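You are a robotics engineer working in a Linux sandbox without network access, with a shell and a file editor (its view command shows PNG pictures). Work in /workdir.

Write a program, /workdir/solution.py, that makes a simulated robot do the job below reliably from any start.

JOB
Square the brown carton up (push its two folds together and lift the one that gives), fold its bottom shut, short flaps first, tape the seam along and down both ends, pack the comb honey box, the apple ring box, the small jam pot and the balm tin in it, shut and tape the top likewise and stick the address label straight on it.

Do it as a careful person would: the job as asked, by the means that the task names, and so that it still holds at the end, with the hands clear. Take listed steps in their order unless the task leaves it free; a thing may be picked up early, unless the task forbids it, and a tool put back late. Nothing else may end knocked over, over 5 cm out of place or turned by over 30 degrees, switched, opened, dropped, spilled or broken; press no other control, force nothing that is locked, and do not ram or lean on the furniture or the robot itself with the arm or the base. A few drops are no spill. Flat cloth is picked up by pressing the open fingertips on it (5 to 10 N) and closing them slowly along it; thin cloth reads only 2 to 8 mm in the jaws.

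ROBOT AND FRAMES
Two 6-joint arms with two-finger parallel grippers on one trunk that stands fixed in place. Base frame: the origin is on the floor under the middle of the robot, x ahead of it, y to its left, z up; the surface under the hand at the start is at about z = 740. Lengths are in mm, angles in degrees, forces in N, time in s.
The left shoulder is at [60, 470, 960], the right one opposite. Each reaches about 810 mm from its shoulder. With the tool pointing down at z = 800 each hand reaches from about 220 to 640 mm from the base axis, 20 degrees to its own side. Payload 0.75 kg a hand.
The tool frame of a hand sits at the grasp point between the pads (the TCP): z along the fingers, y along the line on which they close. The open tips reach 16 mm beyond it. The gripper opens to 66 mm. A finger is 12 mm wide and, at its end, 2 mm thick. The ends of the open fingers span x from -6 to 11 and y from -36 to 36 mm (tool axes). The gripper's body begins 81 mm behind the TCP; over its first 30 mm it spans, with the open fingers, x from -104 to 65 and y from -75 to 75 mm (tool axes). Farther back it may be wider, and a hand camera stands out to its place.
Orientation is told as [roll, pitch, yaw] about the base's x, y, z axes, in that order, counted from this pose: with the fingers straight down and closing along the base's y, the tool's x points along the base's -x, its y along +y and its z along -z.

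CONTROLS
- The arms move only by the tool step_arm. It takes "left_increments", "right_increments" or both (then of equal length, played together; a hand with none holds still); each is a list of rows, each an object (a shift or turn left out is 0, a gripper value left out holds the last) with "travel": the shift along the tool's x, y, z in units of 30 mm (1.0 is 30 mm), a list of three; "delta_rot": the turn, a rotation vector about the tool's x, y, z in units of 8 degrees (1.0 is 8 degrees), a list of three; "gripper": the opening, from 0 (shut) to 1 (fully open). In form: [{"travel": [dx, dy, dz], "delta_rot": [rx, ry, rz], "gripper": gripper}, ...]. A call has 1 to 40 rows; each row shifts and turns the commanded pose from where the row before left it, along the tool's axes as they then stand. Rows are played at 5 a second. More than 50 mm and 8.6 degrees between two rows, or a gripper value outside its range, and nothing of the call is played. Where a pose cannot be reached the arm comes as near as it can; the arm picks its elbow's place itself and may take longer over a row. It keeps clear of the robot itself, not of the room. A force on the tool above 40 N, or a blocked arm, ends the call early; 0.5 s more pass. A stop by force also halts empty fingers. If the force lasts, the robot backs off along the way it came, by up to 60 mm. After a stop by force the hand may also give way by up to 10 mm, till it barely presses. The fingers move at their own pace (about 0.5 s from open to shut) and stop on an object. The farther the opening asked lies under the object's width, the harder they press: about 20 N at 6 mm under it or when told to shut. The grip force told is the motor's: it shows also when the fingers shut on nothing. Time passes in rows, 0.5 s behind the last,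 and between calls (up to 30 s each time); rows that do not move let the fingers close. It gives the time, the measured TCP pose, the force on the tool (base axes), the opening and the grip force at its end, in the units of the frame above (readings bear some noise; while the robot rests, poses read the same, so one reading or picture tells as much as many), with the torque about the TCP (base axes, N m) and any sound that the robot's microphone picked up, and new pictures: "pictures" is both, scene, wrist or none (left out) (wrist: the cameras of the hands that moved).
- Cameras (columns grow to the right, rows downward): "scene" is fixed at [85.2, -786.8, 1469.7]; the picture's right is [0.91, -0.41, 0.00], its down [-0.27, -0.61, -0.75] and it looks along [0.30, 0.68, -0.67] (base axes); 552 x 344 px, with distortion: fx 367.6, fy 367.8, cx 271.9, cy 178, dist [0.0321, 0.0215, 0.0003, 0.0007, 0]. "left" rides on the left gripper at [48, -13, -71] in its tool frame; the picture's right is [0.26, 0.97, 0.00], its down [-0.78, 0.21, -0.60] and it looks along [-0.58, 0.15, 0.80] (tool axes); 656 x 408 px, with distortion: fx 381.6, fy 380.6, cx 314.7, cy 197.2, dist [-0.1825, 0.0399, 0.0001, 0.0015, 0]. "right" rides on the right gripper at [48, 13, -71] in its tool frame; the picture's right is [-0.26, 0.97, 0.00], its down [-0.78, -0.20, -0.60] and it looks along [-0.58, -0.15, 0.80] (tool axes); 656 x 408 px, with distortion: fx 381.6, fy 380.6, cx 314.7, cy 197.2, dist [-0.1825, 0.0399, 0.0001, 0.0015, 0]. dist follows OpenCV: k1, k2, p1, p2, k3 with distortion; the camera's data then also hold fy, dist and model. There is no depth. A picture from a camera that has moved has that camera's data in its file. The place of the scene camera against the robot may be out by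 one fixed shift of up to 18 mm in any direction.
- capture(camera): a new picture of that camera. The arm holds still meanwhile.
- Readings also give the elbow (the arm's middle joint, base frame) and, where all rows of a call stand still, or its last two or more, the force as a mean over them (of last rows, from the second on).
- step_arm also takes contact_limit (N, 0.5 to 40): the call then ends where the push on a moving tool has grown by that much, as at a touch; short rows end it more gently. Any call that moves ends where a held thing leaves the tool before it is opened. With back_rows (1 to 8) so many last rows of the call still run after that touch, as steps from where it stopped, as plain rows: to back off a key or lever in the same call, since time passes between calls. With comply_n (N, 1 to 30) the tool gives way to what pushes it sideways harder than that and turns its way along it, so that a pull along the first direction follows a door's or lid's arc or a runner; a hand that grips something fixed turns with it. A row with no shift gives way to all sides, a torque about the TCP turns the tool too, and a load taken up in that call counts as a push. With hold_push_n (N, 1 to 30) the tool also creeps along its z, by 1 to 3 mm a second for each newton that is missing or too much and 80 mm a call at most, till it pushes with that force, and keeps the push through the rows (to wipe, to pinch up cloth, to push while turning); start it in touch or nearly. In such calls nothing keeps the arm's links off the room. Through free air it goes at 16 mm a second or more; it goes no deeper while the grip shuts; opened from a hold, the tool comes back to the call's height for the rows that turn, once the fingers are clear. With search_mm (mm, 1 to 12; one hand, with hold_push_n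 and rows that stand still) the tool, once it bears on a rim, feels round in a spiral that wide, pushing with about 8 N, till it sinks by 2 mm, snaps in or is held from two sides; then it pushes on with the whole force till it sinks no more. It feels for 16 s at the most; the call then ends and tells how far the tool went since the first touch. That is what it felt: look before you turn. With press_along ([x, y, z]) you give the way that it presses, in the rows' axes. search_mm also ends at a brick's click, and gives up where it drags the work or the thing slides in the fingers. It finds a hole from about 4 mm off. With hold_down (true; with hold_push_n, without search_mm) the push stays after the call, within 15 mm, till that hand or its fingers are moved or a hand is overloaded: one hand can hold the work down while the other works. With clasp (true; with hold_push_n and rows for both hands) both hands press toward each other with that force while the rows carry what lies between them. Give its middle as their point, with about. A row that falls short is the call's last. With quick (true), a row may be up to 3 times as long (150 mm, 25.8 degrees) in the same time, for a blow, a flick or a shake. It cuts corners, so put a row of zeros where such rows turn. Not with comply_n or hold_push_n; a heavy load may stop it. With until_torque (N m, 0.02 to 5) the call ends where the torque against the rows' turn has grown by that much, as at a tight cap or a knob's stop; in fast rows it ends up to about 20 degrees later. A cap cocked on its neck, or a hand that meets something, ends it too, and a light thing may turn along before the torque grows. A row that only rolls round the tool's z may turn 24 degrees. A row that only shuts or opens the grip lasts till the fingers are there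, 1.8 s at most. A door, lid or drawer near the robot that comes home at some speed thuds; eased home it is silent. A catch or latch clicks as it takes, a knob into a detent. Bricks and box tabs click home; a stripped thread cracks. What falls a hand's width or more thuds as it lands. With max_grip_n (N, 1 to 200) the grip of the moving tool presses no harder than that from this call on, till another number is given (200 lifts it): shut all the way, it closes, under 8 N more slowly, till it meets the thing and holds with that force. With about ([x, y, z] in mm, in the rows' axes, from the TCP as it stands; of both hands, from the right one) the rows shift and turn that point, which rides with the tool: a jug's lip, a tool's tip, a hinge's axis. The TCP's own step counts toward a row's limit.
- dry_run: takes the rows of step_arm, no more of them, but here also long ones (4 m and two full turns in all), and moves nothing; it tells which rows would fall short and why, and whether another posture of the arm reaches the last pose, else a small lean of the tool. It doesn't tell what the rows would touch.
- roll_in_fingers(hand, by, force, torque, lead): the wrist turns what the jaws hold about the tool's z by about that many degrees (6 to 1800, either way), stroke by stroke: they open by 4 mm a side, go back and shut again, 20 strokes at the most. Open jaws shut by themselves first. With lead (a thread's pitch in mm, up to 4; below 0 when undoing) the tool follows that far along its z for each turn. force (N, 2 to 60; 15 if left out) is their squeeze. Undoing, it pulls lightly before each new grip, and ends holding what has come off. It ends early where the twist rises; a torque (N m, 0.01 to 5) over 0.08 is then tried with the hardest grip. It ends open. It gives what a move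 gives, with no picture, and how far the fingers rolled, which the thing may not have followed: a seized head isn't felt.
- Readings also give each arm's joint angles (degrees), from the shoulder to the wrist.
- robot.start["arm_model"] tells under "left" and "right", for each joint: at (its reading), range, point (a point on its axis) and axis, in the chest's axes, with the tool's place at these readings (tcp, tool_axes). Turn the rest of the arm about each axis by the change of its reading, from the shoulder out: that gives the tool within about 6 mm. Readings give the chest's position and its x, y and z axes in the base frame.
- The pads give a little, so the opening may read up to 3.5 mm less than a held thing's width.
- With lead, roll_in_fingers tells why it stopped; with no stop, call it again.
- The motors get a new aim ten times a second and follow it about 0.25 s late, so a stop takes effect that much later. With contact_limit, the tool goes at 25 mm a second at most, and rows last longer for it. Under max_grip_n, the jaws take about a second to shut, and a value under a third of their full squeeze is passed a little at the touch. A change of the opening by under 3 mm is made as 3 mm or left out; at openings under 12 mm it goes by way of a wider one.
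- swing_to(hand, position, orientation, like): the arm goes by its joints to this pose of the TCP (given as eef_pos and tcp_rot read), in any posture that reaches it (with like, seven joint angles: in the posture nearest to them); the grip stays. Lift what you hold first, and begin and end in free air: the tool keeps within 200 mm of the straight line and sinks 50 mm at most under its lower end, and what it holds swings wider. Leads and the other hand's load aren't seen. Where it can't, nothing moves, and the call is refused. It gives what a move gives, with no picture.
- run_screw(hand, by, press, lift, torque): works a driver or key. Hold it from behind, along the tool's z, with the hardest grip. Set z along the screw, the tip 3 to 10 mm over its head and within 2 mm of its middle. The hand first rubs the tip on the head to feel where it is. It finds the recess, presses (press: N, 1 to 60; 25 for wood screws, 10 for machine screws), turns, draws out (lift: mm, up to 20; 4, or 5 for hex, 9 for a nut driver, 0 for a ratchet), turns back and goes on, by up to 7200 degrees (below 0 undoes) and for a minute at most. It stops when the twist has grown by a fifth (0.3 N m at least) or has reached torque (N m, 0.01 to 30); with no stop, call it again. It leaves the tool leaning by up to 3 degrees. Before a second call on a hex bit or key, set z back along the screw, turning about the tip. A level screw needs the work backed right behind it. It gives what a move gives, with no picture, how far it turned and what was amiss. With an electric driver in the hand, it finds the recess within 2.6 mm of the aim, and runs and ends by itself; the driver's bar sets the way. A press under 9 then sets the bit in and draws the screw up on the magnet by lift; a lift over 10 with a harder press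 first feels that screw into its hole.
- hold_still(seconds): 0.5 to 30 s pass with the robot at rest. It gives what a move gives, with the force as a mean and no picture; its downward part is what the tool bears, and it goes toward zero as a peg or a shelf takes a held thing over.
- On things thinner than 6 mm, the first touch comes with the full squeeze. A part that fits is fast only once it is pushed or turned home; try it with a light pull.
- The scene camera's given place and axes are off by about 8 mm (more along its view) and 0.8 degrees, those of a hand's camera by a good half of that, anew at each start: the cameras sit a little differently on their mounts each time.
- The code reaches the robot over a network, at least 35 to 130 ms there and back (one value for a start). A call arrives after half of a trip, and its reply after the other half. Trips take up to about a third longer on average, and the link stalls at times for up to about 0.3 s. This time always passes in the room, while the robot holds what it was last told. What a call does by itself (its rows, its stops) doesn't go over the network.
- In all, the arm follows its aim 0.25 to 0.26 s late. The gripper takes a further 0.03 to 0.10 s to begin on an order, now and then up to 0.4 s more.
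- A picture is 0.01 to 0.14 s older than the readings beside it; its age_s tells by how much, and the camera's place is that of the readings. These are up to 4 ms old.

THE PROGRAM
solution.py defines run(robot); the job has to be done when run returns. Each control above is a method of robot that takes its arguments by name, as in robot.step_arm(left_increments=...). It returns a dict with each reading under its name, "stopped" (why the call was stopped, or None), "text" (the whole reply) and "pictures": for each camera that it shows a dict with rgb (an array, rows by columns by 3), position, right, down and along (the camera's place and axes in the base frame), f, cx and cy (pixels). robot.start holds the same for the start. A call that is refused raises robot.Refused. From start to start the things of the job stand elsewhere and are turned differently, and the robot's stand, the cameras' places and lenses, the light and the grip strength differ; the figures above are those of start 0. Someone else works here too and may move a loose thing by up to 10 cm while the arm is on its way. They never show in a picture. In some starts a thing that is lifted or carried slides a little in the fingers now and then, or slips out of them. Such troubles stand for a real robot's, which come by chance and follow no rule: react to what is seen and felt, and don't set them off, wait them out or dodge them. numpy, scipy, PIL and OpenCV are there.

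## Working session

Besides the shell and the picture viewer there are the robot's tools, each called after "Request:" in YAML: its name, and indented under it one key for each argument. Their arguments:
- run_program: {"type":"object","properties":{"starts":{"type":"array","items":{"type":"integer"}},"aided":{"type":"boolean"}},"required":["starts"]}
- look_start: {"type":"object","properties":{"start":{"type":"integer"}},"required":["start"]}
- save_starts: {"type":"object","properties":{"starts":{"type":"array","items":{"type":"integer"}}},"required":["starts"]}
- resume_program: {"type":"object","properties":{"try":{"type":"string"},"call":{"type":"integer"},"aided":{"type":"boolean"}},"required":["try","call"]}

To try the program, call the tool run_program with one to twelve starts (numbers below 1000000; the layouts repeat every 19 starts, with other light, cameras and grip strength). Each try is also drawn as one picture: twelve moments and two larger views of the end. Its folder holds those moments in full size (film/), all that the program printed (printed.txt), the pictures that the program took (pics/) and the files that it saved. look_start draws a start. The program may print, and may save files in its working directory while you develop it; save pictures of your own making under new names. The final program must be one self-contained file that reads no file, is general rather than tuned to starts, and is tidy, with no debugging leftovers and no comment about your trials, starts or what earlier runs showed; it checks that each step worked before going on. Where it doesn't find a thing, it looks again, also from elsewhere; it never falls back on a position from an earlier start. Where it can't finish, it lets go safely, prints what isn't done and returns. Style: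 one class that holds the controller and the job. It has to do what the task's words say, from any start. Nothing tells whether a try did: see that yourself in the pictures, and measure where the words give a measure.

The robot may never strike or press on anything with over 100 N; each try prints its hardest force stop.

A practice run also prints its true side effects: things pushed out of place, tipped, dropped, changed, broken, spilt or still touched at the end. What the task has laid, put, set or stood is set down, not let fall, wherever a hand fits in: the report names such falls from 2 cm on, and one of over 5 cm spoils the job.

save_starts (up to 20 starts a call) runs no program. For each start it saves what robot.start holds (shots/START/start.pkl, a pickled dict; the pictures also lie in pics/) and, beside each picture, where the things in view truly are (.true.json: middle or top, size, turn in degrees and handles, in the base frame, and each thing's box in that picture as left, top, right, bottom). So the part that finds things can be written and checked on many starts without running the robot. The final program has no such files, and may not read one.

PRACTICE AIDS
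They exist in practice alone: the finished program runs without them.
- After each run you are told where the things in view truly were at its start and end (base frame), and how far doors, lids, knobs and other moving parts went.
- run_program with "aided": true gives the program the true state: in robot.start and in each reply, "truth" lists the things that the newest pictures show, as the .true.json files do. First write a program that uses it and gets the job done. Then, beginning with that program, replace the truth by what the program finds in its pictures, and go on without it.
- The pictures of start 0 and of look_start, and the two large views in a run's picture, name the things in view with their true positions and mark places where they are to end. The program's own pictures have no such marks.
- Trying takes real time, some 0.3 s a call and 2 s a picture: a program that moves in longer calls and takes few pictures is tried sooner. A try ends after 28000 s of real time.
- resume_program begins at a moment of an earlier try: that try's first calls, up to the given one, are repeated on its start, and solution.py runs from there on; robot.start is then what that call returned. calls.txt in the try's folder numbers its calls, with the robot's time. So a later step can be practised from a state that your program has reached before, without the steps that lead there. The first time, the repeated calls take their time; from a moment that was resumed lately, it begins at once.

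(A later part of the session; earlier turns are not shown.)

```bash
cd /workdir; cat src/e_room.py src/e_survey.py
```

```text
    # ---------------------------------------------------------------- keeping clear of things

    def arm_balls(self, hand, q, opening):
        """Balls (x, y, z, radius) that cover an arm: its fingers (the first eight), the rest of it, and its load."""
        position, axes = forward(hand, q)
        balls = [(3, side * (opening / 2 + out), z, radius) for side in (-1, 1)
                 for out, z, radius in ((2, 11, 7), (5, -8, 12), (11, -32, 19), (12, -60, 22))]
        balls = np.array(balls + GRIPPER_BALLS + self.load[hand], float)
        balls[:, :3] = position + balls[:, :3] @ axes.T
        forearm = np.linspace(position - 200 * axes[:, 2], elbow(hand, q), 6)[1:]
        return np.vstack([balls[:16], np.column_stack([forearm, np.full(5, 40.)]), balls[16:]])

    @staticmethod
    def boxes(solids):
        """Middles, axes and half sizes of boxes that are given by their corners."""
        solids = np.array(solids).reshape(-1, 8, 3)
        edges = (solids[:, [4, 2, 1]] - solids[:, :1]).transpose(0, 2, 1)
        sizes = np.linalg.norm(edges, axis=1)
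        return solids.mean(axis=1), edges / sizes[:, None], sizes / 2

    @staticmethod
    def gap(balls, boxes):
        """The least distance between balls and boxes."""
        middles, axes, halves = boxes
        over = np.abs((balls[None, :, :3] - middles[:, None]) @ axes) - halves[:, None]
        return (np.linalg.norm(np.maximum(over, 0), axis=2) + np.minimum(over.max(axis=2), 0) - balls[:, 3]).min(initial=np.inf)

    def obstacles(self, *leave_out):
        return self.boxes([solid for name, solids in self.things.items() if name not in leave_out for solid in solids])

    def clearance(self, name):
        """How far a thing is from the others."""
        own, others = self.things[name], [solid for other, solids in self.things.items() if other != name for solid in solids]
        return min(self.gap(np.pad(np.vstack(a), ((0, 0), (0, 1))), self.boxes(b)) for a, b in ((own, others), (others, own)))

    def room(self, q, balls, obstacles, other=None):
        """The least room, in mm or degrees, to the joints' ends, the robot's stand, the table, things and the other arm."""
        least = min(joint_margin(q) - 3, q[2] - 22, q[4] - 10, self.gap(balls, self.stand) - 38, self.gap(balls, obstacles),
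                    (balls[8:21, 2] - balls[8:21, 3]).min() - TABLE - 5)
        if other is not None:
            apart = np.linalg.norm(balls[:, None, :3] - other[None, :, :3], axis=2) - balls[:, 3:] - other[:, 3]
            least = min(least, apart[:21, :21].min() - 20, apart.min() - 10)
        return least

    def leeway(self, left=None, right=None, touch=()):
        """The least room along poses (position, axes[, opening]). The fingers and their load may touch the named things."""
        ways = {hand: way if isinstance(way, list) else [way] for hand, way in zip(HANDS, (left, right)) if way is not None}
        others, touched = self.obstacles(*touch), self.obstacles(*(set(self.things) - set(touch)))
        least, before = np.inf, {}
        for index in range(max(map(len, ways.values()))):
            other = None
            for hand, way in ways.items():
                position, axes, opening = (*way[min(index, len(way) - 1)], None)[:3]
                q = inverse(hand, position, axes)
                if q is None or np.abs(q - before.get(hand, q)).max() > 100:
                    return -1000. + index
                balls = self.arm_balls(hand, q, self.opening(hand) if opening is None else opening)
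                least = min(least, self.room(q, balls, others, other), self.gap(balls[8:21], touched))
                before[hand], other = q, balls
        return least

    def rehearse_rows(self, tracks):
        """Follow rows in thought alone, and note the least room that each arm has on them."""
        obstacles, least = self.obstacles(*self.rehearsal.touch), dict.fromkeys(tracks, np.inf)
        for step in list(zip(*tracks.values()))[::-2][::-1]:
            for hand, (q, opening) in zip(tracks, step):
                self.goal[hand] = q
                self.reading[hand + '_grip_width'] = self.opening(hand) if opening is None else opening
            joints = {hand: self.goal[hand] + self.offset[hand] for hand in HANDS}
            balls = {hand: self.arm_balls(hand, joints[hand], self.opening(hand)) for hand in HANDS}
            for hand in tracks:
                least[hand] = min(least[hand], self.room(joints[hand], balls[hand], obstacles, balls[HANDS[hand == 'left']]))
        self.rehearsal.rooms += least.values()
        return True

    def rehearse(self, action, style, touch):
        """Go through an action on a copy of the job that moves nothing. Gives how cramped it is and its least room."""
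        twin = copy.copy(self)
        twin.goal, twin.things, twin.places, twin.load, twin.reading = map(dict, (self.goal, self.things, self.places, self.load, self.reading))
        twin.rehearsal = SimpleNamespace(touch=touch, rooms=[])
        try:
            getattr(twin, action.__name__)(*style)
        except RuntimeError:
            return 1e9 - len(twin.rehearsal.rooms), -np.inf
        return np.exp(-np.maximum(twin.rehearsal.rooms, -40) / 3).sum(), min(twin.rehearsal.rooms)

    def best_style(self, action, *choices, touch=('carton',)):
        """The values that leave an action the most room, one from each list of choices; earlier ones are preferred."""
        known = {}

        def cost(picks):
            if picks not in known:
                known[picks] = self.rehearse(action, [row[pick] for row, pick in zip(choices, picks)], touch)
            return known[picks][0] + .02 * sum(picks)

        picks = (0,) * len(choices)
        for index in list(range(len(choices))) * 3:
            picks = min((picks[:index] + (pick,) + picks[index + 1:] for pick in range(len(choices[index]))), key=cost)
        return known[picks][1], [row[pick] for row, pick in zip(choices, picks)]

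    def perform(self, action, *choices, **options):
        """Do an action in the style that leaves it the most room."""
        room, style = self.best_style(action, *choices, **options)
        if room < -8:
            raise RuntimeError('there is no room to ' + action.__name__.replace('_', ' '))
        return action(*style)

    def travel(self, hand, position, axes, opening=None, **options):
        """Take an arm through free air to a pose, by the shortest of many ways that keeps clear of everything."""
        start, goal = self.goal[hand] + self.offset[hand], inverse(hand, position, axes)
        if joint_margin(goal) < 0:
            raise RuntimeError(f'the {hand} arm cannot reach {position.round()}')
        if self.rehearsal:
            return self.play({hand: [(goal - self.offset[hand], opening)]})
        width = max(self.opening(hand), opening or 0)
        partner = HANDS[hand == 'left']
        other = self.arm_balls(partner, self.goal[partner] + self.offset[partner], self.opening(partner))
        obstacles, legs = self.obstacles(), {}

        def room(q):
            balls = self.arm_balls(hand, q, width)
            return min(self.room(q, balls, obstacles, other), (balls[:, 2] - balls[:, 3]).min() - TABLE)

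        def leg(a, b):
            key = a.tobytes(), b.tobytes()
            if key not in legs:
                steps = np.linspace(a, b, int(np.abs((b - a) * JOINT_WEIGHT).max() / 2.5) + 3)
                legs[key] = min(room(q) - min(12, ends + 1.5 * min(np.abs(q - start).max(), np.abs(q - goal).max())) for q in steps)
            return legs[key]

        def detours(q):
            place, turned = forward(hand, q)
            home = unit((shoulder(hand) - place) * (1, 1, 0))
            shifts = [Z * 50, Z * 120, Z * 190, -60 * turned[:, 2], Z * 90 - 70 * turned[:, 2], Z * 70 + home * 90, Z * 150 + home * 130]
            return [[]] + [[q] for q in (inverse(hand, place + shift, turned) for shift in shifts) if joint_margin(q) > 3]

        ends = min(room(start), room(goal)) - 2
        ways = [[start, *first, *middle, *last, goal] for first in detours(start) for last in detours(goal)
                for middle in ([], [vec(*REST[hand])], [np.r_[REST[hand][:3], (start + goal)[3:] / 2]])]
        ways.sort(key=lambda way: np.abs(np.diff(way, axis=0) * JOINT_WEIGHT).sum() + 5 * len(way))
        for shortfall in (0, -6):
            for way in ways:
                if all(leg(a, b) >= shortfall for a, b in zip(way, way[1:])):
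                    return self.move_joints(**{hand: way[1:]}, opening=opening, **options)
        raise RuntimeError(f'the {hand} arm finds no free way to {position.round()}')

    def drag(self, name, spot, shift, press, spin=0):
        """Slide a thing over the table with the finger ends pressed on a spot of its top. False if no hand has room to."""
        def way(swing, tilt):
            return [tip(spot + share * shift + up * Z, turn(Z, swing + share * spin) @ frame(-Z, x=X) @ turn(Y, tilt), OPEN if spin else 16)
                    for share, up in ((0, 70), (0, 25), (0, 9), (0, -5), (1, -5), (1, 70))]

        own = self.things.pop(name)
        room, hand, poses = max(((min(15, self.leeway(**{hand: way(swing, tilt)})) - abs(tilt) / 3, hand, way(swing, tilt)) for hand in HANDS[::-1]
                                 for swing in range(0, 360, 20) for tilt in (0, 9, -9)), key=lambda option: option[0])
        self.things[name] = own
        if room > 0:
            self.park(HANDS[hand == 'left'])
            self.travel(hand, *poses[0])
            self.move(**{hand: poses[1]}, rest=1)
            self.settle(hand)
            self.move(**{hand: poses[2]}, speed=30, rest=1)
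            deeper = (self.feel_down(hand)[0] - spot[2] + 5 - press) * Z
            self.move(**{hand: [(position + deeper, axes) for position, axes, _ in poses[3:5]]}, speed=35, spin=10, rest=1)
            self.move(**{hand: poses[5]})
        return room > 0

    def park(self, *hands):
        for hand in hands:
            if np.abs(self.goal[hand] + self.offset[hand] - REST[hand]).max() > 3:
                self.travel(hand, *forward(hand, REST[hand]))

    # ---------------------------------------------------------------- finding things

    def survey(self):
        """Look at the table from many sides. Gives the shots."""
        shots = []
        for index, (left, right) in enumerate(zip(SURVEY['left'], SURVEY['right'])):
            scene = index in (1, 7)
            self.move_joints(left, right, opening=OPEN, rest=2, pictures='both' if scene else 'wrist')
            shots += [self.shot(name) for name in HANDS + ('scene',) * scene]
        return shots

    def surface(self, shots, colour, xs, ys, z):
        """A level grid's share of a colour, blended from the shots that face it best; nan where none sees it."""
        spots = np.stack(np.meshgrid(xs, ys, [z], indexing='ij'), axis=-1)[:, :, 0]
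        total, weights = np.zeros((2, len(xs), len(ys)), np.float32)
        for shot in shots:
            pixels, height = self.project(shot, spots), max(shot.eye[2] - z, 1)
            weight = self.sample(shot.seen, pixels) * (height ** 2 / ((spots - shot.eye) ** 2).sum(axis=2)) ** 3 * (300 / height) ** 2
            if weight.any():
                total += weight * COLOURS[colour](self.tones(shot, pixels))
                weights += weight
        return np.where(weights > 1e-3, total / np.maximum(weights, 1e-3), np.nan)

    def match(self, shots, zones, middle, reach, yaws, step):
        """Where a pattern fits best, seen from above: a score from 0 to 1, and x, y and yaw.

        Each zone of the pattern has a height, a colour, a box that it fills and a box that it leaves out.
        """
        half = int(max(np.hypot(*(np.abs(zone[2][:2]) + zone[2][2:4])) for zone in zones) / step) + 1
        xs, ys = (centre + step * np.arange(-int(far / step) - half, int(far / step) + half + 1) for centre, far in zip(middle, reach))
        views = [np.nan_to_num(self.surface(shots, colour, xs, ys, TABLE + height), nan=.25) for height, colour, _, _ in zones]
        cells = np.stack(np.meshgrid(*[np.arange(-half, half + 1.) * step] * 2, indexing='ij'), axis=-1)
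        best = -1., None
        for yaw in yaws:
            local, score = cells @ turn(Z, yaw)[:2, :2], 1.
            for view, (_, _, fills, spares) in zip(views, zones):
                mask = ramp(beyond(local, *fills), step / 2, -step / 2) * (ramp(beyond(local, *spares), -step / 2, step / 2) if spares else 1)
                score = score * np.maximum(cv2.matchTemplate(view, (mask / mask.sum()).astype(np.float32), cv2.TM_CCORR), .01)
            i, j = np.unravel_index(score.argmax(), score.shape)
            if score[i, j] > best[0]:
                best = float(score[i, j]), vec(xs[half + i], ys[half + j], yaw)
        return best[0] ** (1 / len(zones)), best[1]

    def sight(self, name, shots, near=None):
        """How surely a thing is seen, from 0 to 1, and its place (x, y, yaw): anywhere in its area or near a known place."""
        zones, yaws, area = PATTERNS[name]
        _, place = self.match(shots, zones, *(area if near is None else (near[:2], (125, 125))), range(*yaws, 8), 3.)
        return self.match(shots, zones, place[:2], (9, 9), place[2] + np.arange(-7, 7.1), 1.)

    def find(self, name, shots, near=None):
        """The place of a thing; None if it isn't seen."""
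        score, place = self.sight(name, shots, near)
        return place if score > .5 else None

    def find_table(self, shots):
        """The outline of the table's top."""
        share = self.surface(shots, 'table', np.arange(100, 1000, 5.), np.arange(-1000, 600, 5.), TABLE)
        patches = cv2.morphologyEx((np.nan_to_num(share) > .5).astype(np.uint8), cv2.MORPH_OPEN, np.ones((7, 7)))
        return cv2.convexHull((np.argwhere(patches) * 5 + (100, -1000)).astype(np.float32))

    def on_table(self, place):
        """How far a place is from the table's edge; below zero beyond it."""
        return cv2.pointPolygonTest(self.table, (float(place[0]), float(place[1])), True)

    @staticmethod
    def solids(name, place):
        """The boxes that a thing fills at a place."""
        if name in GOODS:
            length, width, height = GOODS[name]
            parts = [block((-length / 2, length / 2), (-width / 2, width / 2), (0, height))]
        elif name == 'tape gun':
            parts = [block((-17, 93), (-48, 63), (0, 60)), block((93, 154), (-63, 5), (0, 58)), block((-154, -17), (-30, -4), (0, 49))]
        elif name == 'label feeder':
            parts = [block((-33, 86), (-61, 61), (0, 76))]
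        else:
            parts = [vec(107, 0, 132) + block((-20, 0), (-215, 215), (-160, 165)) @ turn(Y, 33).T]
        return [vec(*place[:2], TABLE) + part @ turn(Z, place[2]).T for part in parts]

    def note(self, name, place):
        self.places[name] = vec(*place)
        self.things[name] = self.solids(name, place)

    def view(self, hand, target, heading, elevation, distance):
        """Take a hand's camera to where it sees a target from about this side and height. Gives its shots: one, or none."""
        here, partner, options = self.goal[hand] + self.offset[hand], HANDS[hand == 'left'], []
        other, obstacles = self.arm_balls(partner, self.goal[partner] + self.offset[partner], self.opening(partner)), self.obstacles()
        for swing, rise, far, roll in itertools.product((0, 25, -25, 50, -50), (0, 12, -12, 25), (1, .8, 1.2), range(0, 360, 30)):
            looking = turn(Z, heading + swing) @ turn(Y, -elevation - rise) @ frame(-X, x=Y)
            axes = looking @ turn(Z, roll) @ turn(X, -8) @ self.mount[hand][1].T
            q = inverse(hand, target - looking[:, 2] * distance * far - axes @ self.mount[hand][0], axes)
            if joint_margin(q) > 10:
                options.append((abs(swing) + 1.5 * abs(rise) + 90 * abs(far - 1) + .2 * np.abs((q - here) * JOINT_WEIGHT).sum(), tuple(q)))
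        roomy = (q for _, q in sorted(options) if self.room(vec(*q), self.arm_balls(hand, q, OPEN), obstacles, other) > 18)
        for q in itertools.islice(roomy, 4):
            try:
                self.travel(hand, *forward(hand, q), None if self.load[hand] else OPEN, rest=2, pictures='wrist')
                return [self.shot(hand)]
            except RuntimeError:
                continue
        return []

    def view_from_above(self, spot, heading=180):
        """A steep look at a spot on the table, with the free hand on its side."""
        hand = min(HANDS, key=lambda hand: np.linalg.norm(shoulder(hand)[:2] - spot[:2]) + 2000 * bool(self.load[hand]))
        return self.view(hand, vec(*spot[:2], TABLE + 40), heading, 68, 320)

    def search(self, name, shots=()):
        """Find and note a thing: in the given shots, else in new ones of its last place, else all over the table."""
        last, shots = self.places.get(name), list(shots)
        place = self.find(name, shots, last) if shots else None
        for heading in () if last is None else (180, 90, -90):
            if place is None:
                shots += self.view_from_above(last, heading)
                place = self.find(name, shots[-1:], last) if heading == 180 else self.find(name, shots, last)
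        for spot in itertools.product((350, 560), (300, 50, -200, -450, -700)):
            if place is None:
                place = self.find(name, self.view_from_above(spot) + self.look('scene'))
        if place is None:
            raise RuntimeError(f'the {name} is nowhere to be seen')
        self.renote(name, place)

    def renote(self, name, place):
        """Note a new sighting; a good that looks alike from several sides keeps the turn that is nearest to its last."""
        if name in GOODS and name in self.places:
            last = self.places[name][2]
            place[2] = last + (wrap(place[2] - last, 180) if GOODS[name][0] > GOODS[name][1] else 0)
        self.note(name, place)

    def still_there(self, name, hand):
        """Look at a thing just before taking it. False if it isn't where the hand was going."""
        last, shots = self.places[name], self.look(hand, *['scene'] * (name == 'label feeder'))
        score, place = self.sight(name, shots, last)
        if score <= .6:
            score, place = self.match(shots, PATTERNS[name][0], last[:2], (30, 30), last[2:], 2.)
        if score < .3 or np.linalg.norm(place[:2] - last[:2]) > (10 if score > .6 else 14):
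            self.shift(hand, 60 * Z)
            self.search(name)
            return False
        if score > .6:
            self.renote(name, place)
        return abs(wrap(self.places[name][2] - last[2])) < 8

    # ---------------------------------------------------------------- keeping track of the carton

    @staticmethod
    def shape(middle, axes, square, flaps):
        return SimpleNamespace(middle=middle, axes=axes, square=square, flaps=np.array(flaps, float))

    def lying(self, x, y, yaw, square):
        """The open carton lying on its front wall, whose middle is at x and y."""
        middle = vec(x, y, TABLE + 3.5) + turn(Z, yaw) @ vec(cos(square), 0, sin(square)) * WIDTH / 2
        return self.shape(middle, turn(Z, yaw), square, np.zeros((2, 4)))

    def changed(self, **changes):
        return self.shape(**{**vars(self.carton), **changes})

    def with_flaps(self, front, right, back, left):
        return self.changed(flaps=[(front, right, back, left), self.carton.flaps[1]])

    def note_carton(self, carton):
        self.carton = carton
        self.things['carton'] = self.carton_solids(**vars(carton))

    def carton_yaw(self):
        return np.degrees(np.arctan2(self.carton.axes[1, 0], self.carton.axes[0, 0]))

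    def rough_shift(self, shots, carton):
        """The shift and turn of a carton that put the most of it on card and the least on the bare table."""
        middle, spots = carton.middle, np.array(self.carton_solids(**vars(carton)))
        spots = np.vstack([.9 * spots + .1 * spots.mean(axis=1, keepdims=True), (spots + spots[:, [2, 3, 6, 7, 0, 1, 4, 5]]) / 2]).reshape(-1, 3)
        shifts = np.array(list(itertools.product(range(-120, 121, 12), range(-120, 121, 12), [0])))
        votes = [cv2.GaussianBlur(((card - 1.5 * table) * shot.seen).astype(np.float32), (0, 0), 3)
                 for shot in shots for card, table, _ in [self.card_on_table(shot)]]
        best = -np.inf, None
        for spin in range(-30, 31, 6):
            points = middle + (spots - middle) @ turn(Z, spin).T + shifts[:, None]
            score = sum(self.sample(vote, self.project(shot, points)).mean(axis=1) for shot, vote in zip(shots, votes))
            score = score - np.linalg.norm(shifts, axis=1) / 900 - abs(spin) / 300
            best = max(best, (score.max(), (*shifts[score.argmax(), :2], spin)), key=lambda option: option[0])
        return vec(*best[1])

    def fit_carton(self, shots, guess):
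        """Fit a guess of the carton to the shots: how many spots of its outline agree, how many are in view, and the carton."""
        def shape(numbers):
            height = TABLE + 3.5 + WIDTH / 2 * sin(numbers[3]) if guess.axes[2, 2] > .5 else guess.middle[2]
            return self.shape(vec(*numbers[:2], height), turn(Z, numbers[2]) @ guess.axes, numbers[3], numbers[4:].reshape(2, 4))

        shut = guess.flaps > 85
        start = np.r_[guess.middle[:2], 0, guess.square, guess.flaps.ravel()]
        spread = np.r_[30, 30, 10, .5 if shut.any() or guess.square < 5 else 12, np.where(shut, .5, [[14], [5]]).ravel()]
        numbers, agree, in_view = max((self.fit(shots, lambda numbers: self.carton_solids(**vars(shape(numbers))), start + np.pad(shift, (0, 9)),
                                                spread, self.card_on_anything, (28, 18, 10, 5, 3))
                                       for shift in (np.zeros(3), self.rough_shift(shots, guess))), key=lambda result: result[1])
        return agree, in_view, shape(np.r_[numbers[:4], np.where(shut.ravel(), 90, np.minimum(numbers[4:], 84))])

    def locate(self, *hands, or_else=()):
        """Look at the carton with all cameras, those of these hands taken to a good view, and note how it is: as expected, or else."""
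        shots = []
        for elevation, enough in ((52, .5), (72, .36)):
            for hand in hands:
                shots += self.view(hand, self.carton.middle + 20 * Z, 105 if hand == 'left' else -105, elevation, 430)
            shots += self.look('scene', *(hand for hand in HANDS if hand not in hands))
            agree, in_view, carton = max((self.fit_carton(shots, guess) for guess in (self.carton, *or_else)), key=lambda fit: fit[0])
            if agree > enough * max(in_view, 100):
                self.note_carton(carton)
                return shots
        raise RuntimeError('the carton is not as it should be')

    def carton_moved(self):
        """Look at the carton just before touching it. True if it isn't where the hands were going."""
        old = self.carton
        agree, in_view, new = self.fit_carton(self.look('scene', *HANDS), old)
        if agree > .4 * in_view and np.abs(np.array(self.carton_solids(**vars(new))) - self.things['carton'])[::3].max() < 8:
            return False
        self.locate(*HANDS)
        return True
```

```bash
cd /workdir; cat src/f_open.py src/g_stand.py src/h_flaps.py
```

```text
    # ---------------------------------------------------------------- opening the flat carton

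    def open_carton(self, left_shift, left_spin, right_shift, right_spin, higher):
        """Push the two folds together, the left one held down, and lift the right one over in an arc.

        The folds only give when the fingertips' edges bear on the creases themselves, so the table's height is felt first.
        """
        along, across = self.carton.axes.T[:2]
        (x, y, _), first = self.carton.middle - along * WIDTH / 2 * cos(self.carton.square), self.carton.square
        table = [TABLE, TABLE]

        def at(side, out, up, slant=1.):
            shift, spin = (left_shift, left_spin) if side > 0 else (right_shift, right_spin)
            lean, opening = 5 + slant * (14.5 + abs(spin) / 4), 0 if spin else 30 - abs(shift) / 2
            axes = frame(along * side * sin(lean) - Z * cos(lean), x=along * side) @ turn(Z, spin)
            return tip(vec(x, y, table[side < 0] + up) + out * along + shift * across, axes, opening, (8, -2 * np.sign(spin), 17))

        def arc(angle, gap=0):
            early = max(0, 1 - angle / 60)
            return (at(1, 3 * early - 119 - gap, 0),
                    at(-1, 120 + WIDTH * cos(angle) - 11 * early + gap, WIDTH * sin(angle) + (8.5 + higher) * early - 4, early))

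        def span():
            return np.linalg.norm(np.subtract(*(position + axes @ vec(3, 0, 17) for position, axes in map(self.pose, HANDS))))

        for hand, pose in zip(HANDS, (at(1, -132, 90), at(-1, 302, 90))):
            self.travel(hand, *pose)
        if not self.rehearsal and self.carton_moved():
            return
        self.move(at(1, -132, 28), at(-1, 302, 28), rest=1)
        self.settle(*HANDS)
        self.move(at(1, -131, 13), at(-1, 302, 13), speed=30, rest=1)
        table = self.feel_down(*HANDS)
        self.move(at(1, -129, 2), arc(first, 22)[1], speed=30, rest=1)
        self.settle('right', tolerance=.7)
        steady = self.move(*arc(first), speed=20, rest=1)
        wide = span()
        steady = steady and self.move_both([arc(first + angle) for angle in (4, 10, 16, 23, 30)], speed=25, rest=1)
        self.probe(*table, wide, span())
        if self.rehearsal or steady and wide - span() > 6:
            self.move_both([arc(angle) for angle in (45, 60, 75, 90, 100) if angle > first + 35], speed=40, rest=3)
        else:
            self.move_both([arc(first + 15, 4)] * steady + [arc(first, 6), arc(first, 14)], speed=40)
        self.move((self.goal_pose('left')[0] + 30 * Z - 22 * along, None), (self.goal_pose('right')[0] + 50 * Z + 15 * along, None), speed=40)
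        self.move((self.goal_pose('left')[0] + 130 * Z - 40 * along, None), (self.goal_pose('right')[0] + 60 * Z + 30 * along, None))
        if not self.rehearsal:
            shapes = [self.lying(x, y, self.carton_yaw(), square) for square in (65, 30, 2)]
            self.note_carton(shapes[0])
            self.locate(*HANDS, or_else=shapes[1:])

    def probe(self, *a):
        pass

    def make_room_to_open(self):
        """Slide and turn the flat carton to where both hands get at its folds well."""
        old, least = self.carton, min(8, self.clearance('carton') - 1)

        def moved(x, y, spin):
            return self.shape(old.middle + (x, y, 0), turn(Z, spin) @ old.axes, old.square, old.flaps)

        def rating(change):
            for share in (1, .3, .65, 1):
                self.note_carton(moved(*share * vec(*change)))
                if self.clearance('carton') < least or self.on_table(self.carton.middle) < 70:
                    return -np.inf
            room = max(self.rehearse(self.open_carton, (*style, 0, 0, 0), ['carton'])[1] for style in ((0, 0), (-30, 20)))
            return min(room, 14) - np.hypot(*change[:2]) / 30 - abs(change[2]) / 15

        crooked = -85 - self.carton_yaw()
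        change = max(itertools.product(range(-120, 121, 30), range(-120, 121, 30), (0, crooked / 2, crooked) if abs(crooked) > 12 else [0]), key=rating)
        self.note_carton(old)
        if any(change) and self.drag('carton', old.middle + 7.5 * Z, vec(*change[:2], 0), 5, change[2]):
            self.note_carton(moved(*change))
            self.locate(*HANDS)

    def open_up(self):
        shifts, spins = (0, 15, -15, 30, -30), (0, 20, -20, 35, -35)

        def cramped(wanted):
            return self.carton.square < 10 and self.best_style(self.open_carton, shifts, spins[:3], shifts, spins[:3], [0])[0] < wanted

        for higher in (0, -1.5, 0, 1.5, -3, 3):
            if cramped(7):
                self.make_room_to_open()
                if cramped(3):
                    self.slide_gun(self.gun_place())
                    self.make_room_to_open()
            self.perform(self.open_carton, shifts, spins, shifts, spins, [higher])
            if self.carton.square > 48:
                return
        raise RuntimeError('the carton does not open')

    # ---------------------------------------------------------------- standing the carton up

    def deck(self, position, axes, opening=None):
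        """A pose from the standing carton's frame: x to its right, y to its back, z up from the upper long creases."""
        turned = np.column_stack([self.carton.axes[:, 0], self.carton.axes[:, 2], Z])
        return self.carton.middle + 51 * Z + turned @ position, turned @ axes, opening

    def stand_up(self):
        """Take the lying carton by its upper near flap and stand it on its far end, still holding that flap."""
        middle, axes, square = self.carton.middle, self.carton.axes, self.carton.square
        standing = turn(Z, WORK_YAW) @ turn(X, -90)
        slant = 85 * vec(cos(square), 0, sin(square))
        pinch = vec(0, -112, slant[2] + 2)
        foot = 53 if self.carton.flaps[1].min() > 80 else 136
        corners = np.vstack([block((-120, 120), (-136, foot), [0]) + side * (slant + 3 * Z) for side in (-1, 1)])
        end = vec(*WORK_PLACE, TABLE + foot) + standing @ (85 * Z - slant)

        def way(pitch, swing):
            grasp, tilted = frame(turn(Z, swing) @ Y, x=turn(Z, swing) @ X), axes @ turn(X, -pitch)
            poses = [(middle + axes @ pinch - back * (tilted @ grasp)[:, 2], tilted @ grasp, OPEN) for back in (70, 0)]
            for share in np.linspace(0, 1, 7):
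                turned, centre = blend(tilted, standing, share), middle + (end - middle) * share
                centre[2] = TABLE + 25 * np.sqrt(share) - (corners @ turned.T)[:, 2].min()
                poses.append((centre + turned @ pinch, turned @ grasp, 0))
            return poses + [(end + standing @ pinch - 2 * Z, standing @ grasp, 0)]

        poses = max((way(pitch, swing) for pitch in (8, 15, 22, 30, 38) for swing in (0, 15, 30, -15)),
                    key=lambda poses: min(10, self.leeway(None, poses, ['carton'])))
        self.travel('right', *poses[0])
        self.move(right=poses[1], speed=70)
        self.move(right=[(*poses[1][:2], 30), (*poses[2][:2], 16)], speed=60)
        self.grip('right', 0)
        self.move(right=poses[3:-1], speed=90, spin=25)
        self.move(right=poses[-1], speed=35, rest=2)
        self.note_carton(self.changed(middle=end, axes=standing))

    def square_up(self):
        """While the right hand holds the back, push the front past square so that it springs back to square."""
        middle, turned = vec(*WORK_PLACE, TABLE + 136), turn(Z, WORK_YAW)

        def push(square, off=0):
            return tip(middle + turned @ vec(-124 - 150 * cos(square) - off, 85 - 150 * sin(square), 14), pointing(-90, 25), 0)

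        self.travel('left', *push(self.carton.square - 8, 25))
        self.move([push(square) for square in (80, 95, 110, 125)], speed=70, rest=5)
        self.move([push(square) for square in (110, 95, 88)] + [push(88, 30)], speed=60)
        self.shift('left', vec(0, 60, 60))
        self.note_carton(self.changed(middle=middle, square=90))

    def misplaced(self, slack):
        """How many times the slack, in mm and thirds of a degree, the standing carton is off its work place."""
        return max(np.linalg.norm(self.carton.middle[:2] - WORK_PLACE), 3 * abs(self.carton_yaw() - WORK_YAW)) / slack

    def straighten(self):
        """Slide the carton, which the right hand holds by a flap, onto its work place, and let go."""
        for slack in (7, 11):
            self.locate('left')
            if self.misplaced(slack) < 1:
                break
            carton, (position, axes) = self.carton, self.goal_pose('right')
            middle, turned = vec(*WORK_PLACE, carton.middle[2]), turn(Z, WORK_YAW - self.carton_yaw())
            self.move(right=(middle + turned @ (position - carton.middle), turned @ axes), speed=30, spin=10, rest=2)
            self.note_carton(self.changed(middle=middle, axes=turned @ carton.axes))
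        self.grip('right', 40)
        position, axes = self.goal_pose('right')
        self.move(right=max(((position + 65 * Z + along * self.carton.axes[:, 0], axes) for along in (0, 30, 60, 90)),
                            key=lambda pose: min(8, self.leeway(right=pose, touch=['carton']))), speed=70)
        self.locate(*HANDS)

    def at_flap(self, tilt, up, opening):
        """The pose that pinches the standing carton's near flap from above."""
        return self.deck(vec(0, -87, 61 + up), frame(-Z, x=X) @ turn(Y, tilt), opening)

    def take_by_flap(self, tilt):
        self.travel('right', *self.at_flap(tilt, 70, OPEN))
        self.move(right=self.at_flap(tilt, 0, OPEN), speed=70)
        self.grip('right', 0)

    def keep_in_place(self):
        """Bring the open carton back to its work place if it has strayed."""
        if self.misplaced(17) > 1:
            self.perform(self.take_by_flap, (0, 15, -15, 30, -30))
            self.straighten()

    # ---------------------------------------------------------------- shutting the flaps

    @staticmethod
    def on_flap(heading, angle, out, along=0.):
        """A spot on the outside of the upper flap that folds toward heading, out from its crease, in the deck's frame."""
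        reach, height = (87, 0) if heading % 180 else (122, -4)
        return turn(Z, heading) @ vec(out * sin(angle) - 2 * cos(angle) - reach, along, out * cos(angle) + 2 * sin(angle) + height)

    def crease_short_flaps(self, left_skew, right_skew):
        """Fold both short flaps in by pressing on their edges, which hardly shoves the carton."""
        def both(angle, press):
            slope, overlap = (np.interp(angle, (20, 40, 55, 70, 100), row) for row in ((-16, 0, 15, 25, 33), (26, 24, 22, 20, 18)))
            return [self.deck(*ski(self.on_flap(heading, angle, FLAP, askew) - press * Z, turn(Z, heading) @ turn(Y, slope) @ Z, heading + askew, 40, overlap))
                    for heading, askew in ((0, left_skew), (180, right_skew))]

        for hand, pose in zip(HANDS, both(0, -35)):
            self.travel(hand, *pose)
        self.move(*both(0, -6))
        self.move_both([both(angle, press) for angle, press in ((0, 7), (8, 9), (16, 9), (25, 9), (40, 9), (55, 8), (70, 7), (82, 6), (94, 6))], speed=45)
        self.move_both([both(angle, -4) for angle in (80, 65, 50)] + [both(50, -70)], speed=90)
        self.note_carton(self.with_flaps(0, 47, 0, 47))

    def shut_flaps(self, left_skew, right_skew):
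        """Hold both short flaps down, lever the front flap over them, fold the back flap, and keep the left hand on the seam."""
        def left(spot, press, pitch, opening=0, roll=0, skew=left_skew):
            return self.deck(*tip(spot - press * Z, pointing(skew, pitch, roll), opening, (8, 0, 17)))

        def corner(heading, angle, press, aside=0):
            roll = np.interp(angle, (16, 40, 55), (20, 8, 0))
            spot = self.on_flap(heading + 90, angle, FLAP, 117) - turn(Z, heading) @ vec(0, aside, press)
            return self.deck(*ski(spot, turn(Z, heading) @ turn(X, roll) @ turn(Y, -5) @ Z, heading + (right_skew if heading else left_skew), 0, 58))

        def lever(spot, press, pitch=68, opening=OPEN):
            return self.deck(*tip(spot - press * Z, pointing(-90, pitch, 90), opening, (3, -opening / 2 - 1, 17)))

        def shorts(angle, press):
            return (left(self.on_flap(0, angle, np.interp(angle, (50, 90), (48, 31)), 30), press, 31, skew=max(left_skew, -12)),
                    lever(self.on_flap(180, angle, 62, 68), press))

        for hand, pose in zip(HANDS, shorts(45, -75)):
            self.travel(hand, *pose)
        self.move(*shorts(45, -5), speed=90)
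        self.move_both([shorts(angle, press) for angle, press in ((60, 2), (75, 6), (90, 10))], speed=50)
        self.move(right=[lever(vec(60, -out, -2), 9, 68, opening) for out, opening in ((76, 56), (83, 46), (85, 38))], speed=25)
        self.move(right=[lever(vec(60, -85, -2), 9, pitch, opening) for pitch, opening in ((65, 30), (61, 22), (56, 14))], speed=25, spin=12)
        self.move(right=lever(vec(60, -85, -2), 9, 38, 14), spin=15)
        self.move([left(vec(-88, 30, 0), -75, 25, skew=max(left_skew, -12)), corner(0, 44, -25)], speed=90)
        self.move([corner(0, 44, -3), corner(0, 44, 12)], speed=40)
        self.move(right=[lever(vec(60, -out, up), 0, pitch, 44) for out, up, pitch in ((70, 0, 40), (35, 22, 50), (-5, 55, 62), (-20, 95, 76))], speed=70)
        self.move([corner(0, 60, 14), corner(0, 75, 14), corner(0, 90, 14, 14)], speed=50)
        self.move(left(vec(-100, -50, 2), 22, 26, 0, 15), speed=50)
        self.note_carton(self.with_flaps(90, 90, 0, 90))
        self.travel('right', *corner(180, 0, -35))
        self.move(right=corner(180, 0, -6))
        self.move(right=[corner(180, angle, 15) for angle in (0, 8, 16, 25, 35, 45)], speed=45)
        self.move(right=[corner(180, 60, 13), corner(180, 75, 11), corner(180, 90, 10, 6)], speed=45)
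        self.move([left(vec(-90, -14, 2), 12, 30, 0, 22), left(vec(-80, 0, 2), 14, 30, 28, 22), left(vec(-80, 0, 2), 32, 30, 28)], speed=40)
        self.shift('right', 90 * Z)
        self.note_carton(self.with_flaps(90, 90, 90, 90))
```

```bash
cd /workdir; cat src/i_tape.py src/j_turn.py src/m_job.py src/z_tail.py
```

```text
    # ---------------------------------------------------------------- taping

    def gun_grasp(self, place, up, opening, axes=GUN_GRIP[1]):
        """The pose that takes the lying gun by its handle; by default so slanted that the gun's weight rests the handle on the hand."""
        return vec(*place[:2], TABLE + 29 + up) + turn(Z, place[2]) @ GUN_GRIP[0], turn(Z, place[2]) @ axes, opening

    def gun_room(self, place):
        """How well a place suits the gun between the seams: clear of the carton's work place, and easy to take it from."""
        own = self.things.pop('tape gun')
        corners = np.column_stack([np.vstack(self.solids('tape gun', place)), np.zeros(24)])
        room = min(self.leeway(right=[self.gun_grasp(place, up, 50) for up in (110, 50, -5)]), self.gap(corners, self.obstacles()) - 10,
                   (-560 - place[1]) / 2, self.on_table(place) - 70)
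        self.things['tape gun'] = own
        return room

    def grip_gun(self, axes):
        """True if the right hand has closed on the gun's handle."""
        self.travel('right', *self.gun_grasp(self.places['tape gun'], 90, 50, axes))
        if not self.still_there('tape gun', 'right'):
            return False
        place = self.places['tape gun']
        self.move(right=self.gun_grasp(place, 50, 50, axes), rest=1)
        self.settle('right')
        self.move(right=self.gun_grasp(place, 0, 50, axes), speed=60)
        self.grip('right', 0)
        if not 17 < self.opening('right') < 28:
            self.release_gun(place, axes)
            return False
        self.gun_home = place if self.gun_home is None else self.gun_home
        return True

    def release_gun(self, place, axes):
        self.move(right=self.gun_grasp(place, 0, 30, axes), speed=10)
        self.grip('right', 50)
        self.move(right=self.gun_grasp(place, 90, 50, axes), speed=80)
        self.note('tape gun', place)

    def slide_gun(self, place):
        """Slide the gun over the table to a place. True once it lies there."""
        if np.abs(self.places['tape gun'] - place).max() > 12 and self.grip_gun(TOOL_DOWN):
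            self.move(right=self.gun_grasp(place, 1, 0, TOOL_DOWN), speed=45, spin=10, rest=1)
            self.release_gun(place, TOOL_DOWN)
            self.search('tape gun')
        return np.abs(self.places['tape gun'] - place).max() <= 12

    def gun_place(self):
        """A near place that suits the gun and, while the carton is flat, is out of the way of the hand that opens it."""
        hand = np.array([(*(self.carton.middle + out * self.carton.axes[:, 0] + up * Z), 30) for out, up in ((235, 30), (285, 70), (335, 85))])

        def rating(place):
            in_the_way = np.clip(12 - self.gap(hand, self.boxes(self.solids('tape gun', place))), 0, 30) / 3 * (self.carton.square < 10)
            room = self.gun_room(place)
            return min(room, 16, 5 * room - 24) - in_the_way - np.linalg.norm(place - self.places['tape gun']) / 50

        return max((vec(*place) for place in itertools.product(range(380, 481, 25), range(-610, -686, -25), (5, 15))), key=rating)

    def lay_gun_ready(self):
        """True once the gun lies where it suits."""
        if self.gun_room(self.places['tape gun']) < 7:
            self.slide_gun(self.gun_place())
        return self.gun_room(self.places['tape gun']) > 3

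    def take_gun(self):
        """True if the right hand has lifted the gun."""
        if self.gun_room(self.places['tape gun']) < 1:
            self.lay_gun_ready()
        if not self.grip_gun(GUN_GRIP[1]):
            return False
        self.things.pop('tape gun')
        self.in_hand = GUN_GRIP
        self.load['right'] = [(*(vec(*ball[:3]) - GUN_GRIP[0]) @ GUN_GRIP[1], ball[3]) for ball in GUN_BALLS]
        self.move(right=self.gun_grasp(self.places['tape gun'], 110, 0), speed=80)
        return True

    def roller(self, along, up, lean, across=0):
        """The pose that holds the gun upright over the seam, with its handle leaning to the left and its roller at this spot."""
        axes = turn(Y, -lean) @ frame(-Y, x=-Z)
        return self.deck(vec(along, across, up) + axes @ (self.in_hand[0] - ROLLER), axes @ self.in_hand[1], 0)

    def tape_on_anything(self, shot):
        warm = self.tones(shot).warm
        return warm > .37, warm < .33, 200 * warm

    def fit_gun(self, shots):
        """How the hand holds the gun, going by the outline of its tape; None if that isn't seen."""
        position, axes = self.pose('right')

        def grip(numbers):
            return self.in_hand[0] + numbers[:3], turn(numbers[3:], 1) @ self.in_hand[1]

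        def build(numbers):
            return [position + (solid - grip(numbers)[0]) @ grip(numbers)[1] @ axes.T for solid in GUN_TAPE]

        numbers, agree, in_view = self.fit(shots, build, np.zeros(6), (5, 3, 5, 1.5, 3, 1.5), self.tape_on_anything, (36, 24, 14, 8, 5, 3), 5.)
        self.quality = agree, in_view
        return grip(numbers) if agree > max(20, .3 * in_view) else None

    def put_gun_down(self):
        place = self.places['tape gun']
        self.travel('right', *self.gun_grasp(place, 90, 0))
        self.move(right=self.gun_grasp(place, 25, 0), rest=1)
        self.settle('right')
        self.move(right=self.gun_grasp(place, -5, 0), speed=30)
        self.in_hand, self.load['right'] = None, []
        self.release_gun(place, GUN_GRIP[1])

    def roll(self, *spots, **options):
        return self.move(right=[self.roller(*spot) for spot in spots], **options)

    def start_tape(self, lean):
        """Roll the tape up the right wall and along the seam as far as the left hand, which holds the flaps."""
        self.travel('right', *self.roller(165, 45, lean + 12))
        self.roll((152, -31, lean), rest=1)
        self.settle('right')
        self.roll((110, -31, lean), (112, -6, lean), (110, -33, lean), speed=30)
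        self.roll((113, -6, lean), speed=30)
        self.roll((140, -2, lean + 1), (138, 18, lean + 4), (124, 26, lean + 5), (110, 22, lean + 5), (110, 2, lean + 3), (0, 2, 15), speed=40)
        self.shift('left', 60 * Z)

    def holds(self):
        """The roomiest poses in which the left hand can press on the far long flap while the gun goes by.

        The jaws stay about level, since a fingertip that lies on its side digs into the card.
        """
        poses = [self.deck(*tip(vec(along, 68, 2), pointing(heading, pitch, flip + roll), 0, (3 + 5 * cos(flip), 0, 17))) for along in (-70, -45, -20, 5)
                 for heading in range(-70, 1, 10) for pitch in (20, 28, 36, 45) for flip in (0, 180) for roll in (0, -25, 25)]
        guns = [self.roller(*spot) for spot in ((-60, 2, 18), (-112, 4, 28), (-142, 18, 40), (-148, -34, 47))]
        return sorted(poses, key=lambda pose: -self.leeway([(pose[0] + up * Z, *pose[1:]) for up in (35, -20)], guns, ['carton']))[:10]

    def end_tape(self, hold, lean):
        """With the left hand pressing the carton down, roll on and down the left wall, and part the tape by drawing the gun off."""
        self.travel('left', hold[0] + 35 * Z, *hold[1:])
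        self.shift('left', -55 * Z, speed=40)
        self.roll((-60, 2, 18), (-112, 4, 28), (-122, 22, 34), (-142, 18, 40), (-150, -6, lean), speed=40)
        self.roll((-110, -6, lean), speed=30)
        self.roll((-110, -30, lean), speed=30)
        self.roll((-110, -2, lean), (-110, -30, lean), speed=30)
        self.roll((-148, -28, lean), (-148, -5, 42), (-142, 30, 32), (-110, 110, 15), speed=60)
        self.roll((80, 130, 15))
        self.shift('left', 70 * Z - 25 * hold[1][:, 2], speed=50)

    def tape_signs(self, shots):
        """How much more orange than the card beside it each stretch of the seam and of its two legs looks at best; nan if unseen."""
        stretches = [(vec(along, 0, 2), Z) for along in range(-110, 111, 20)]
        stretches += [(vec(124 * side, 0, up), side * X) for side in (-1, 1) for up in (-10, -27)]
        signs = np.full(len(stretches), np.nan)
        for shot, (index, (spot, normal)) in itertools.product(shots, enumerate(stretches)):
            points = np.array([[self.deck(spot + side * across * Y, normal)[0] for across in (7, 10, 13, 36, 39, 42)] for side in (-1, 1)])
            pixels = self.project(shot, points)
            if unit(shot.eye - points[0, 0]) @ self.deck(spot, normal)[1] > .25 and self.sample(shot.seen, pixels).min() > .99:
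                warm = self.tones(shot, pixels).warm
                signs[index] = np.fmax(signs[index], warm[:, :3].mean() - warm[:, 3:].mean())
        return signs

    def hold_seam(self, skew):
        def at(press):
            return self.deck(*tip(vec(-80, 0, 2 - press), pointing(skew, 30), 28, (8, 0, 17)))

        self.travel('left', *at(-50))
        self.move(at(32), speed=40)

    def tape_seam(self):
        """With the left hand on the seam: tape it. True if the tape lies all along it and down both ends."""
        self.insist(self.take_gun)
        self.perform(self.start_tape, (12, 16, 8, 4))
        self.perform(self.end_tape, self.holds(), (47, 44, 50))
        self.park('left')
        self.put_gun_down()
        return not (self.tape_signs(self.locate(*HANDS)) < .05).any()

    def close_end(self):
        """Shut the upper end of the standing carton and tape it."""
        skews = (-12, -17, -7, -22, -27, 7, 12, 17, 22), (0, 6, -6, 12, -12, 18, -18)
        self.keep_in_place()
        self.perform(self.crease_short_flaps, *skews)
        self.locate(*HANDS)
        self.perform(self.shut_flaps, *skews)
        self.locate('right')
        for _ in range(3):
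            if self.tape_seam():
                return
            self.perform(self.hold_seam, skews[0])
            self.locate('right')
        raise RuntimeError('the tape does not stick')

    # ---------------------------------------------------------------- turning the carton over

    def plan_lay_down(self, place):
        """The roomiest way to clasp the end walls and lay the carton on its back: room, place and each hand's poses.

        The hands stay about square to the walls, since only the fingers' very ends grip card.
        """
        start, end, first_yaw = self.carton.middle, vec(*place, TABLE + 89), self.carton_yaw()

        def clasp(side, roll, hinge, near, angle, gap=-10, up=0):
            share = angle / 90
            turned = turn(Z, first_yaw + (LYING_YAW - first_yaw) * share) @ turn(X, -angle)
            middle = start + (end - start) * share + Z * (up + 50 * sin(2 * angle))
            return tip(middle + turned @ vec(side * (124 + gap), -near, 10), turned @ frame(-side * X, x=Z) @ turn(Z, roll) @ turn(Y, hinge), 56)

        def way(hand, *style):
            poses = ([clasp(*style, 0, 28), clasp(*style, 0, 8), clasp(*style, 0)] + [clasp(*style, angle, up=25) for angle in range(0, 91, 15)]
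                     + [clasp(*style, 90, up=2), clasp(*style, 90, 10), clasp(*style, 90, 30, 15)])
            return self.leeway(**{hand: poses}), poses

        carton = self.things.pop('carton')
        ways = [max((way(hand, side, roll, hinge, near) for roll in range(0, 360, 15) for hinge in (0, -5) for near in (42, 30)), key=lambda way: way[0])
                for hand, side in zip(HANDS, (-1, 1))]
        self.things['carton'] = carton
        return min(ways[0][0], ways[1][0]), end, ways[0][1], ways[1][1]

    def nudge(self, heading, pitch):
        """Turn the carton a little to face the robot, by a push on the left end of its near wall."""
        def at(out):
            return self.deck(*tip(vec(-105, -89 - out, -60), pointing(heading, pitch), 0))

        self.travel('left', *at(25))
        self.move([at(-22), at(25)], speed=30)
        self.note_carton(self.changed(middle=self.carton.middle + 12 * self.carton.axes[:, 2], axes=turn(Z, -5) @ self.carton.axes))

    def lay_down(self):
        """Lay the carton on its back, open end to the robot. False if it had to be turned first."""
        plans = []
        for place in LYING_PLACES:
            plans.append(self.plan_lay_down(place))
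            if plans[-1][0] > 6:
                break
        room, end, left, right = max(plans, key=lambda plan: plan[0])
        if room < 3 and self.carton_yaw() > -76:
            self.perform(self.nudge, (30, 20, 10, 40, 0), (45, 30, 60))
            self.locate(*HANDS)
            return False
        if room < -5:
            raise RuntimeError('there is no room to lay the carton down')
        self.travel('left', *left[0])
        self.travel('right', *right[0])
        self.move(left[1], right[1], speed=60, rest=1)
        self.settle(*HANDS)
        self.move(left[2], right[2], speed=25, rest=1)
        self.move(left[3:-3], right[3:-3], speed=70, spin=24)
        self.move(left[-3], right[-3], speed=30, rest=1)
        self.move(left[-2:], right[-2:], speed=40)
        self.note_carton(self.shape(end, turn(Z, LYING_YAW), 90, [[0] * 4, [90] * 4]))
        return True

    # ---------------------------------------------------------------- the job

    @staticmethod
    def insist(step, *arguments):
        """Repeat a step till it has worked."""
        if not any(step(*arguments) for _ in range(4)):
            raise RuntimeError(step.__name__.replace('_', ' ') + ' keeps failing')

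    def find_things(self):
        """True once the cameras are placed and all things are found."""
        for hand in HANDS:
            self.anchor(hand)
        shots = self.survey()
        flat = self.calibrate(shots)
        if flat is not None:
            self.note_carton(self.lying(*flat, 2))
            self.table = self.find_table(shots)
            for name in reversed(PATTERNS):
                self.search(name, shots)
        return flat is not None

    def square_carton(self):
        self.insist(self.find_things)
        self.insist(self.lay_gun_ready)
        self.open_up()
        self.park('left')
        self.stand_up()
        self.square_up()
        self.straighten()

    def shut_and_tape_bottom(self):
        self.close_end()

    def turn_carton_over(self):
        self.insist(self.lay_down)
        self.locate(*HANDS)
        self.park('left')
        self.stand_up()
        self.straighten()

    def shut_and_tape_top(self):
        self.close_end()

    def put_gun_back(self):
        self.insist(self.slide_gun, self.gun_home)

    def label_carton(self):
        self.insist(self.stick_label)

    def let_go(self):
        """Set down what the hands hold and take them away from everything."""
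        for hand in HANDS:
            held = next((name for name in self.places if name not in self.things), None) if self.load[hand] else None
            try:
                if held in GOODS:
                    self.set_down(hand, held, self.places[held], self.style)
                elif held:
                    self.put_gun_down()
                self.grip(hand, OPEN, max_grip_n=200)
                self.park(hand)
            except (RuntimeError, self.robot.Refused) as trouble:
                print(f'The {hand} hand stays where it is: {trouble}')

    def run(self):
        steps = [self.square_carton, self.shut_and_tape_bottom, self.turn_carton_over, self.pack_goods,
                 self.shut_and_tape_top, self.put_gun_back, self.label_carton]
        try:
            while steps:
                steps[0]()
                steps.pop(0)
        except (RuntimeError, self.robot.Refused) as trouble:
            print(f'Stopped: {trouble}. Not done:', ', '.join(step.__name__.replace('_', ' ') for step in steps))
        self.let_go()


def run(robot):
    CartonJob(robot).run()
```

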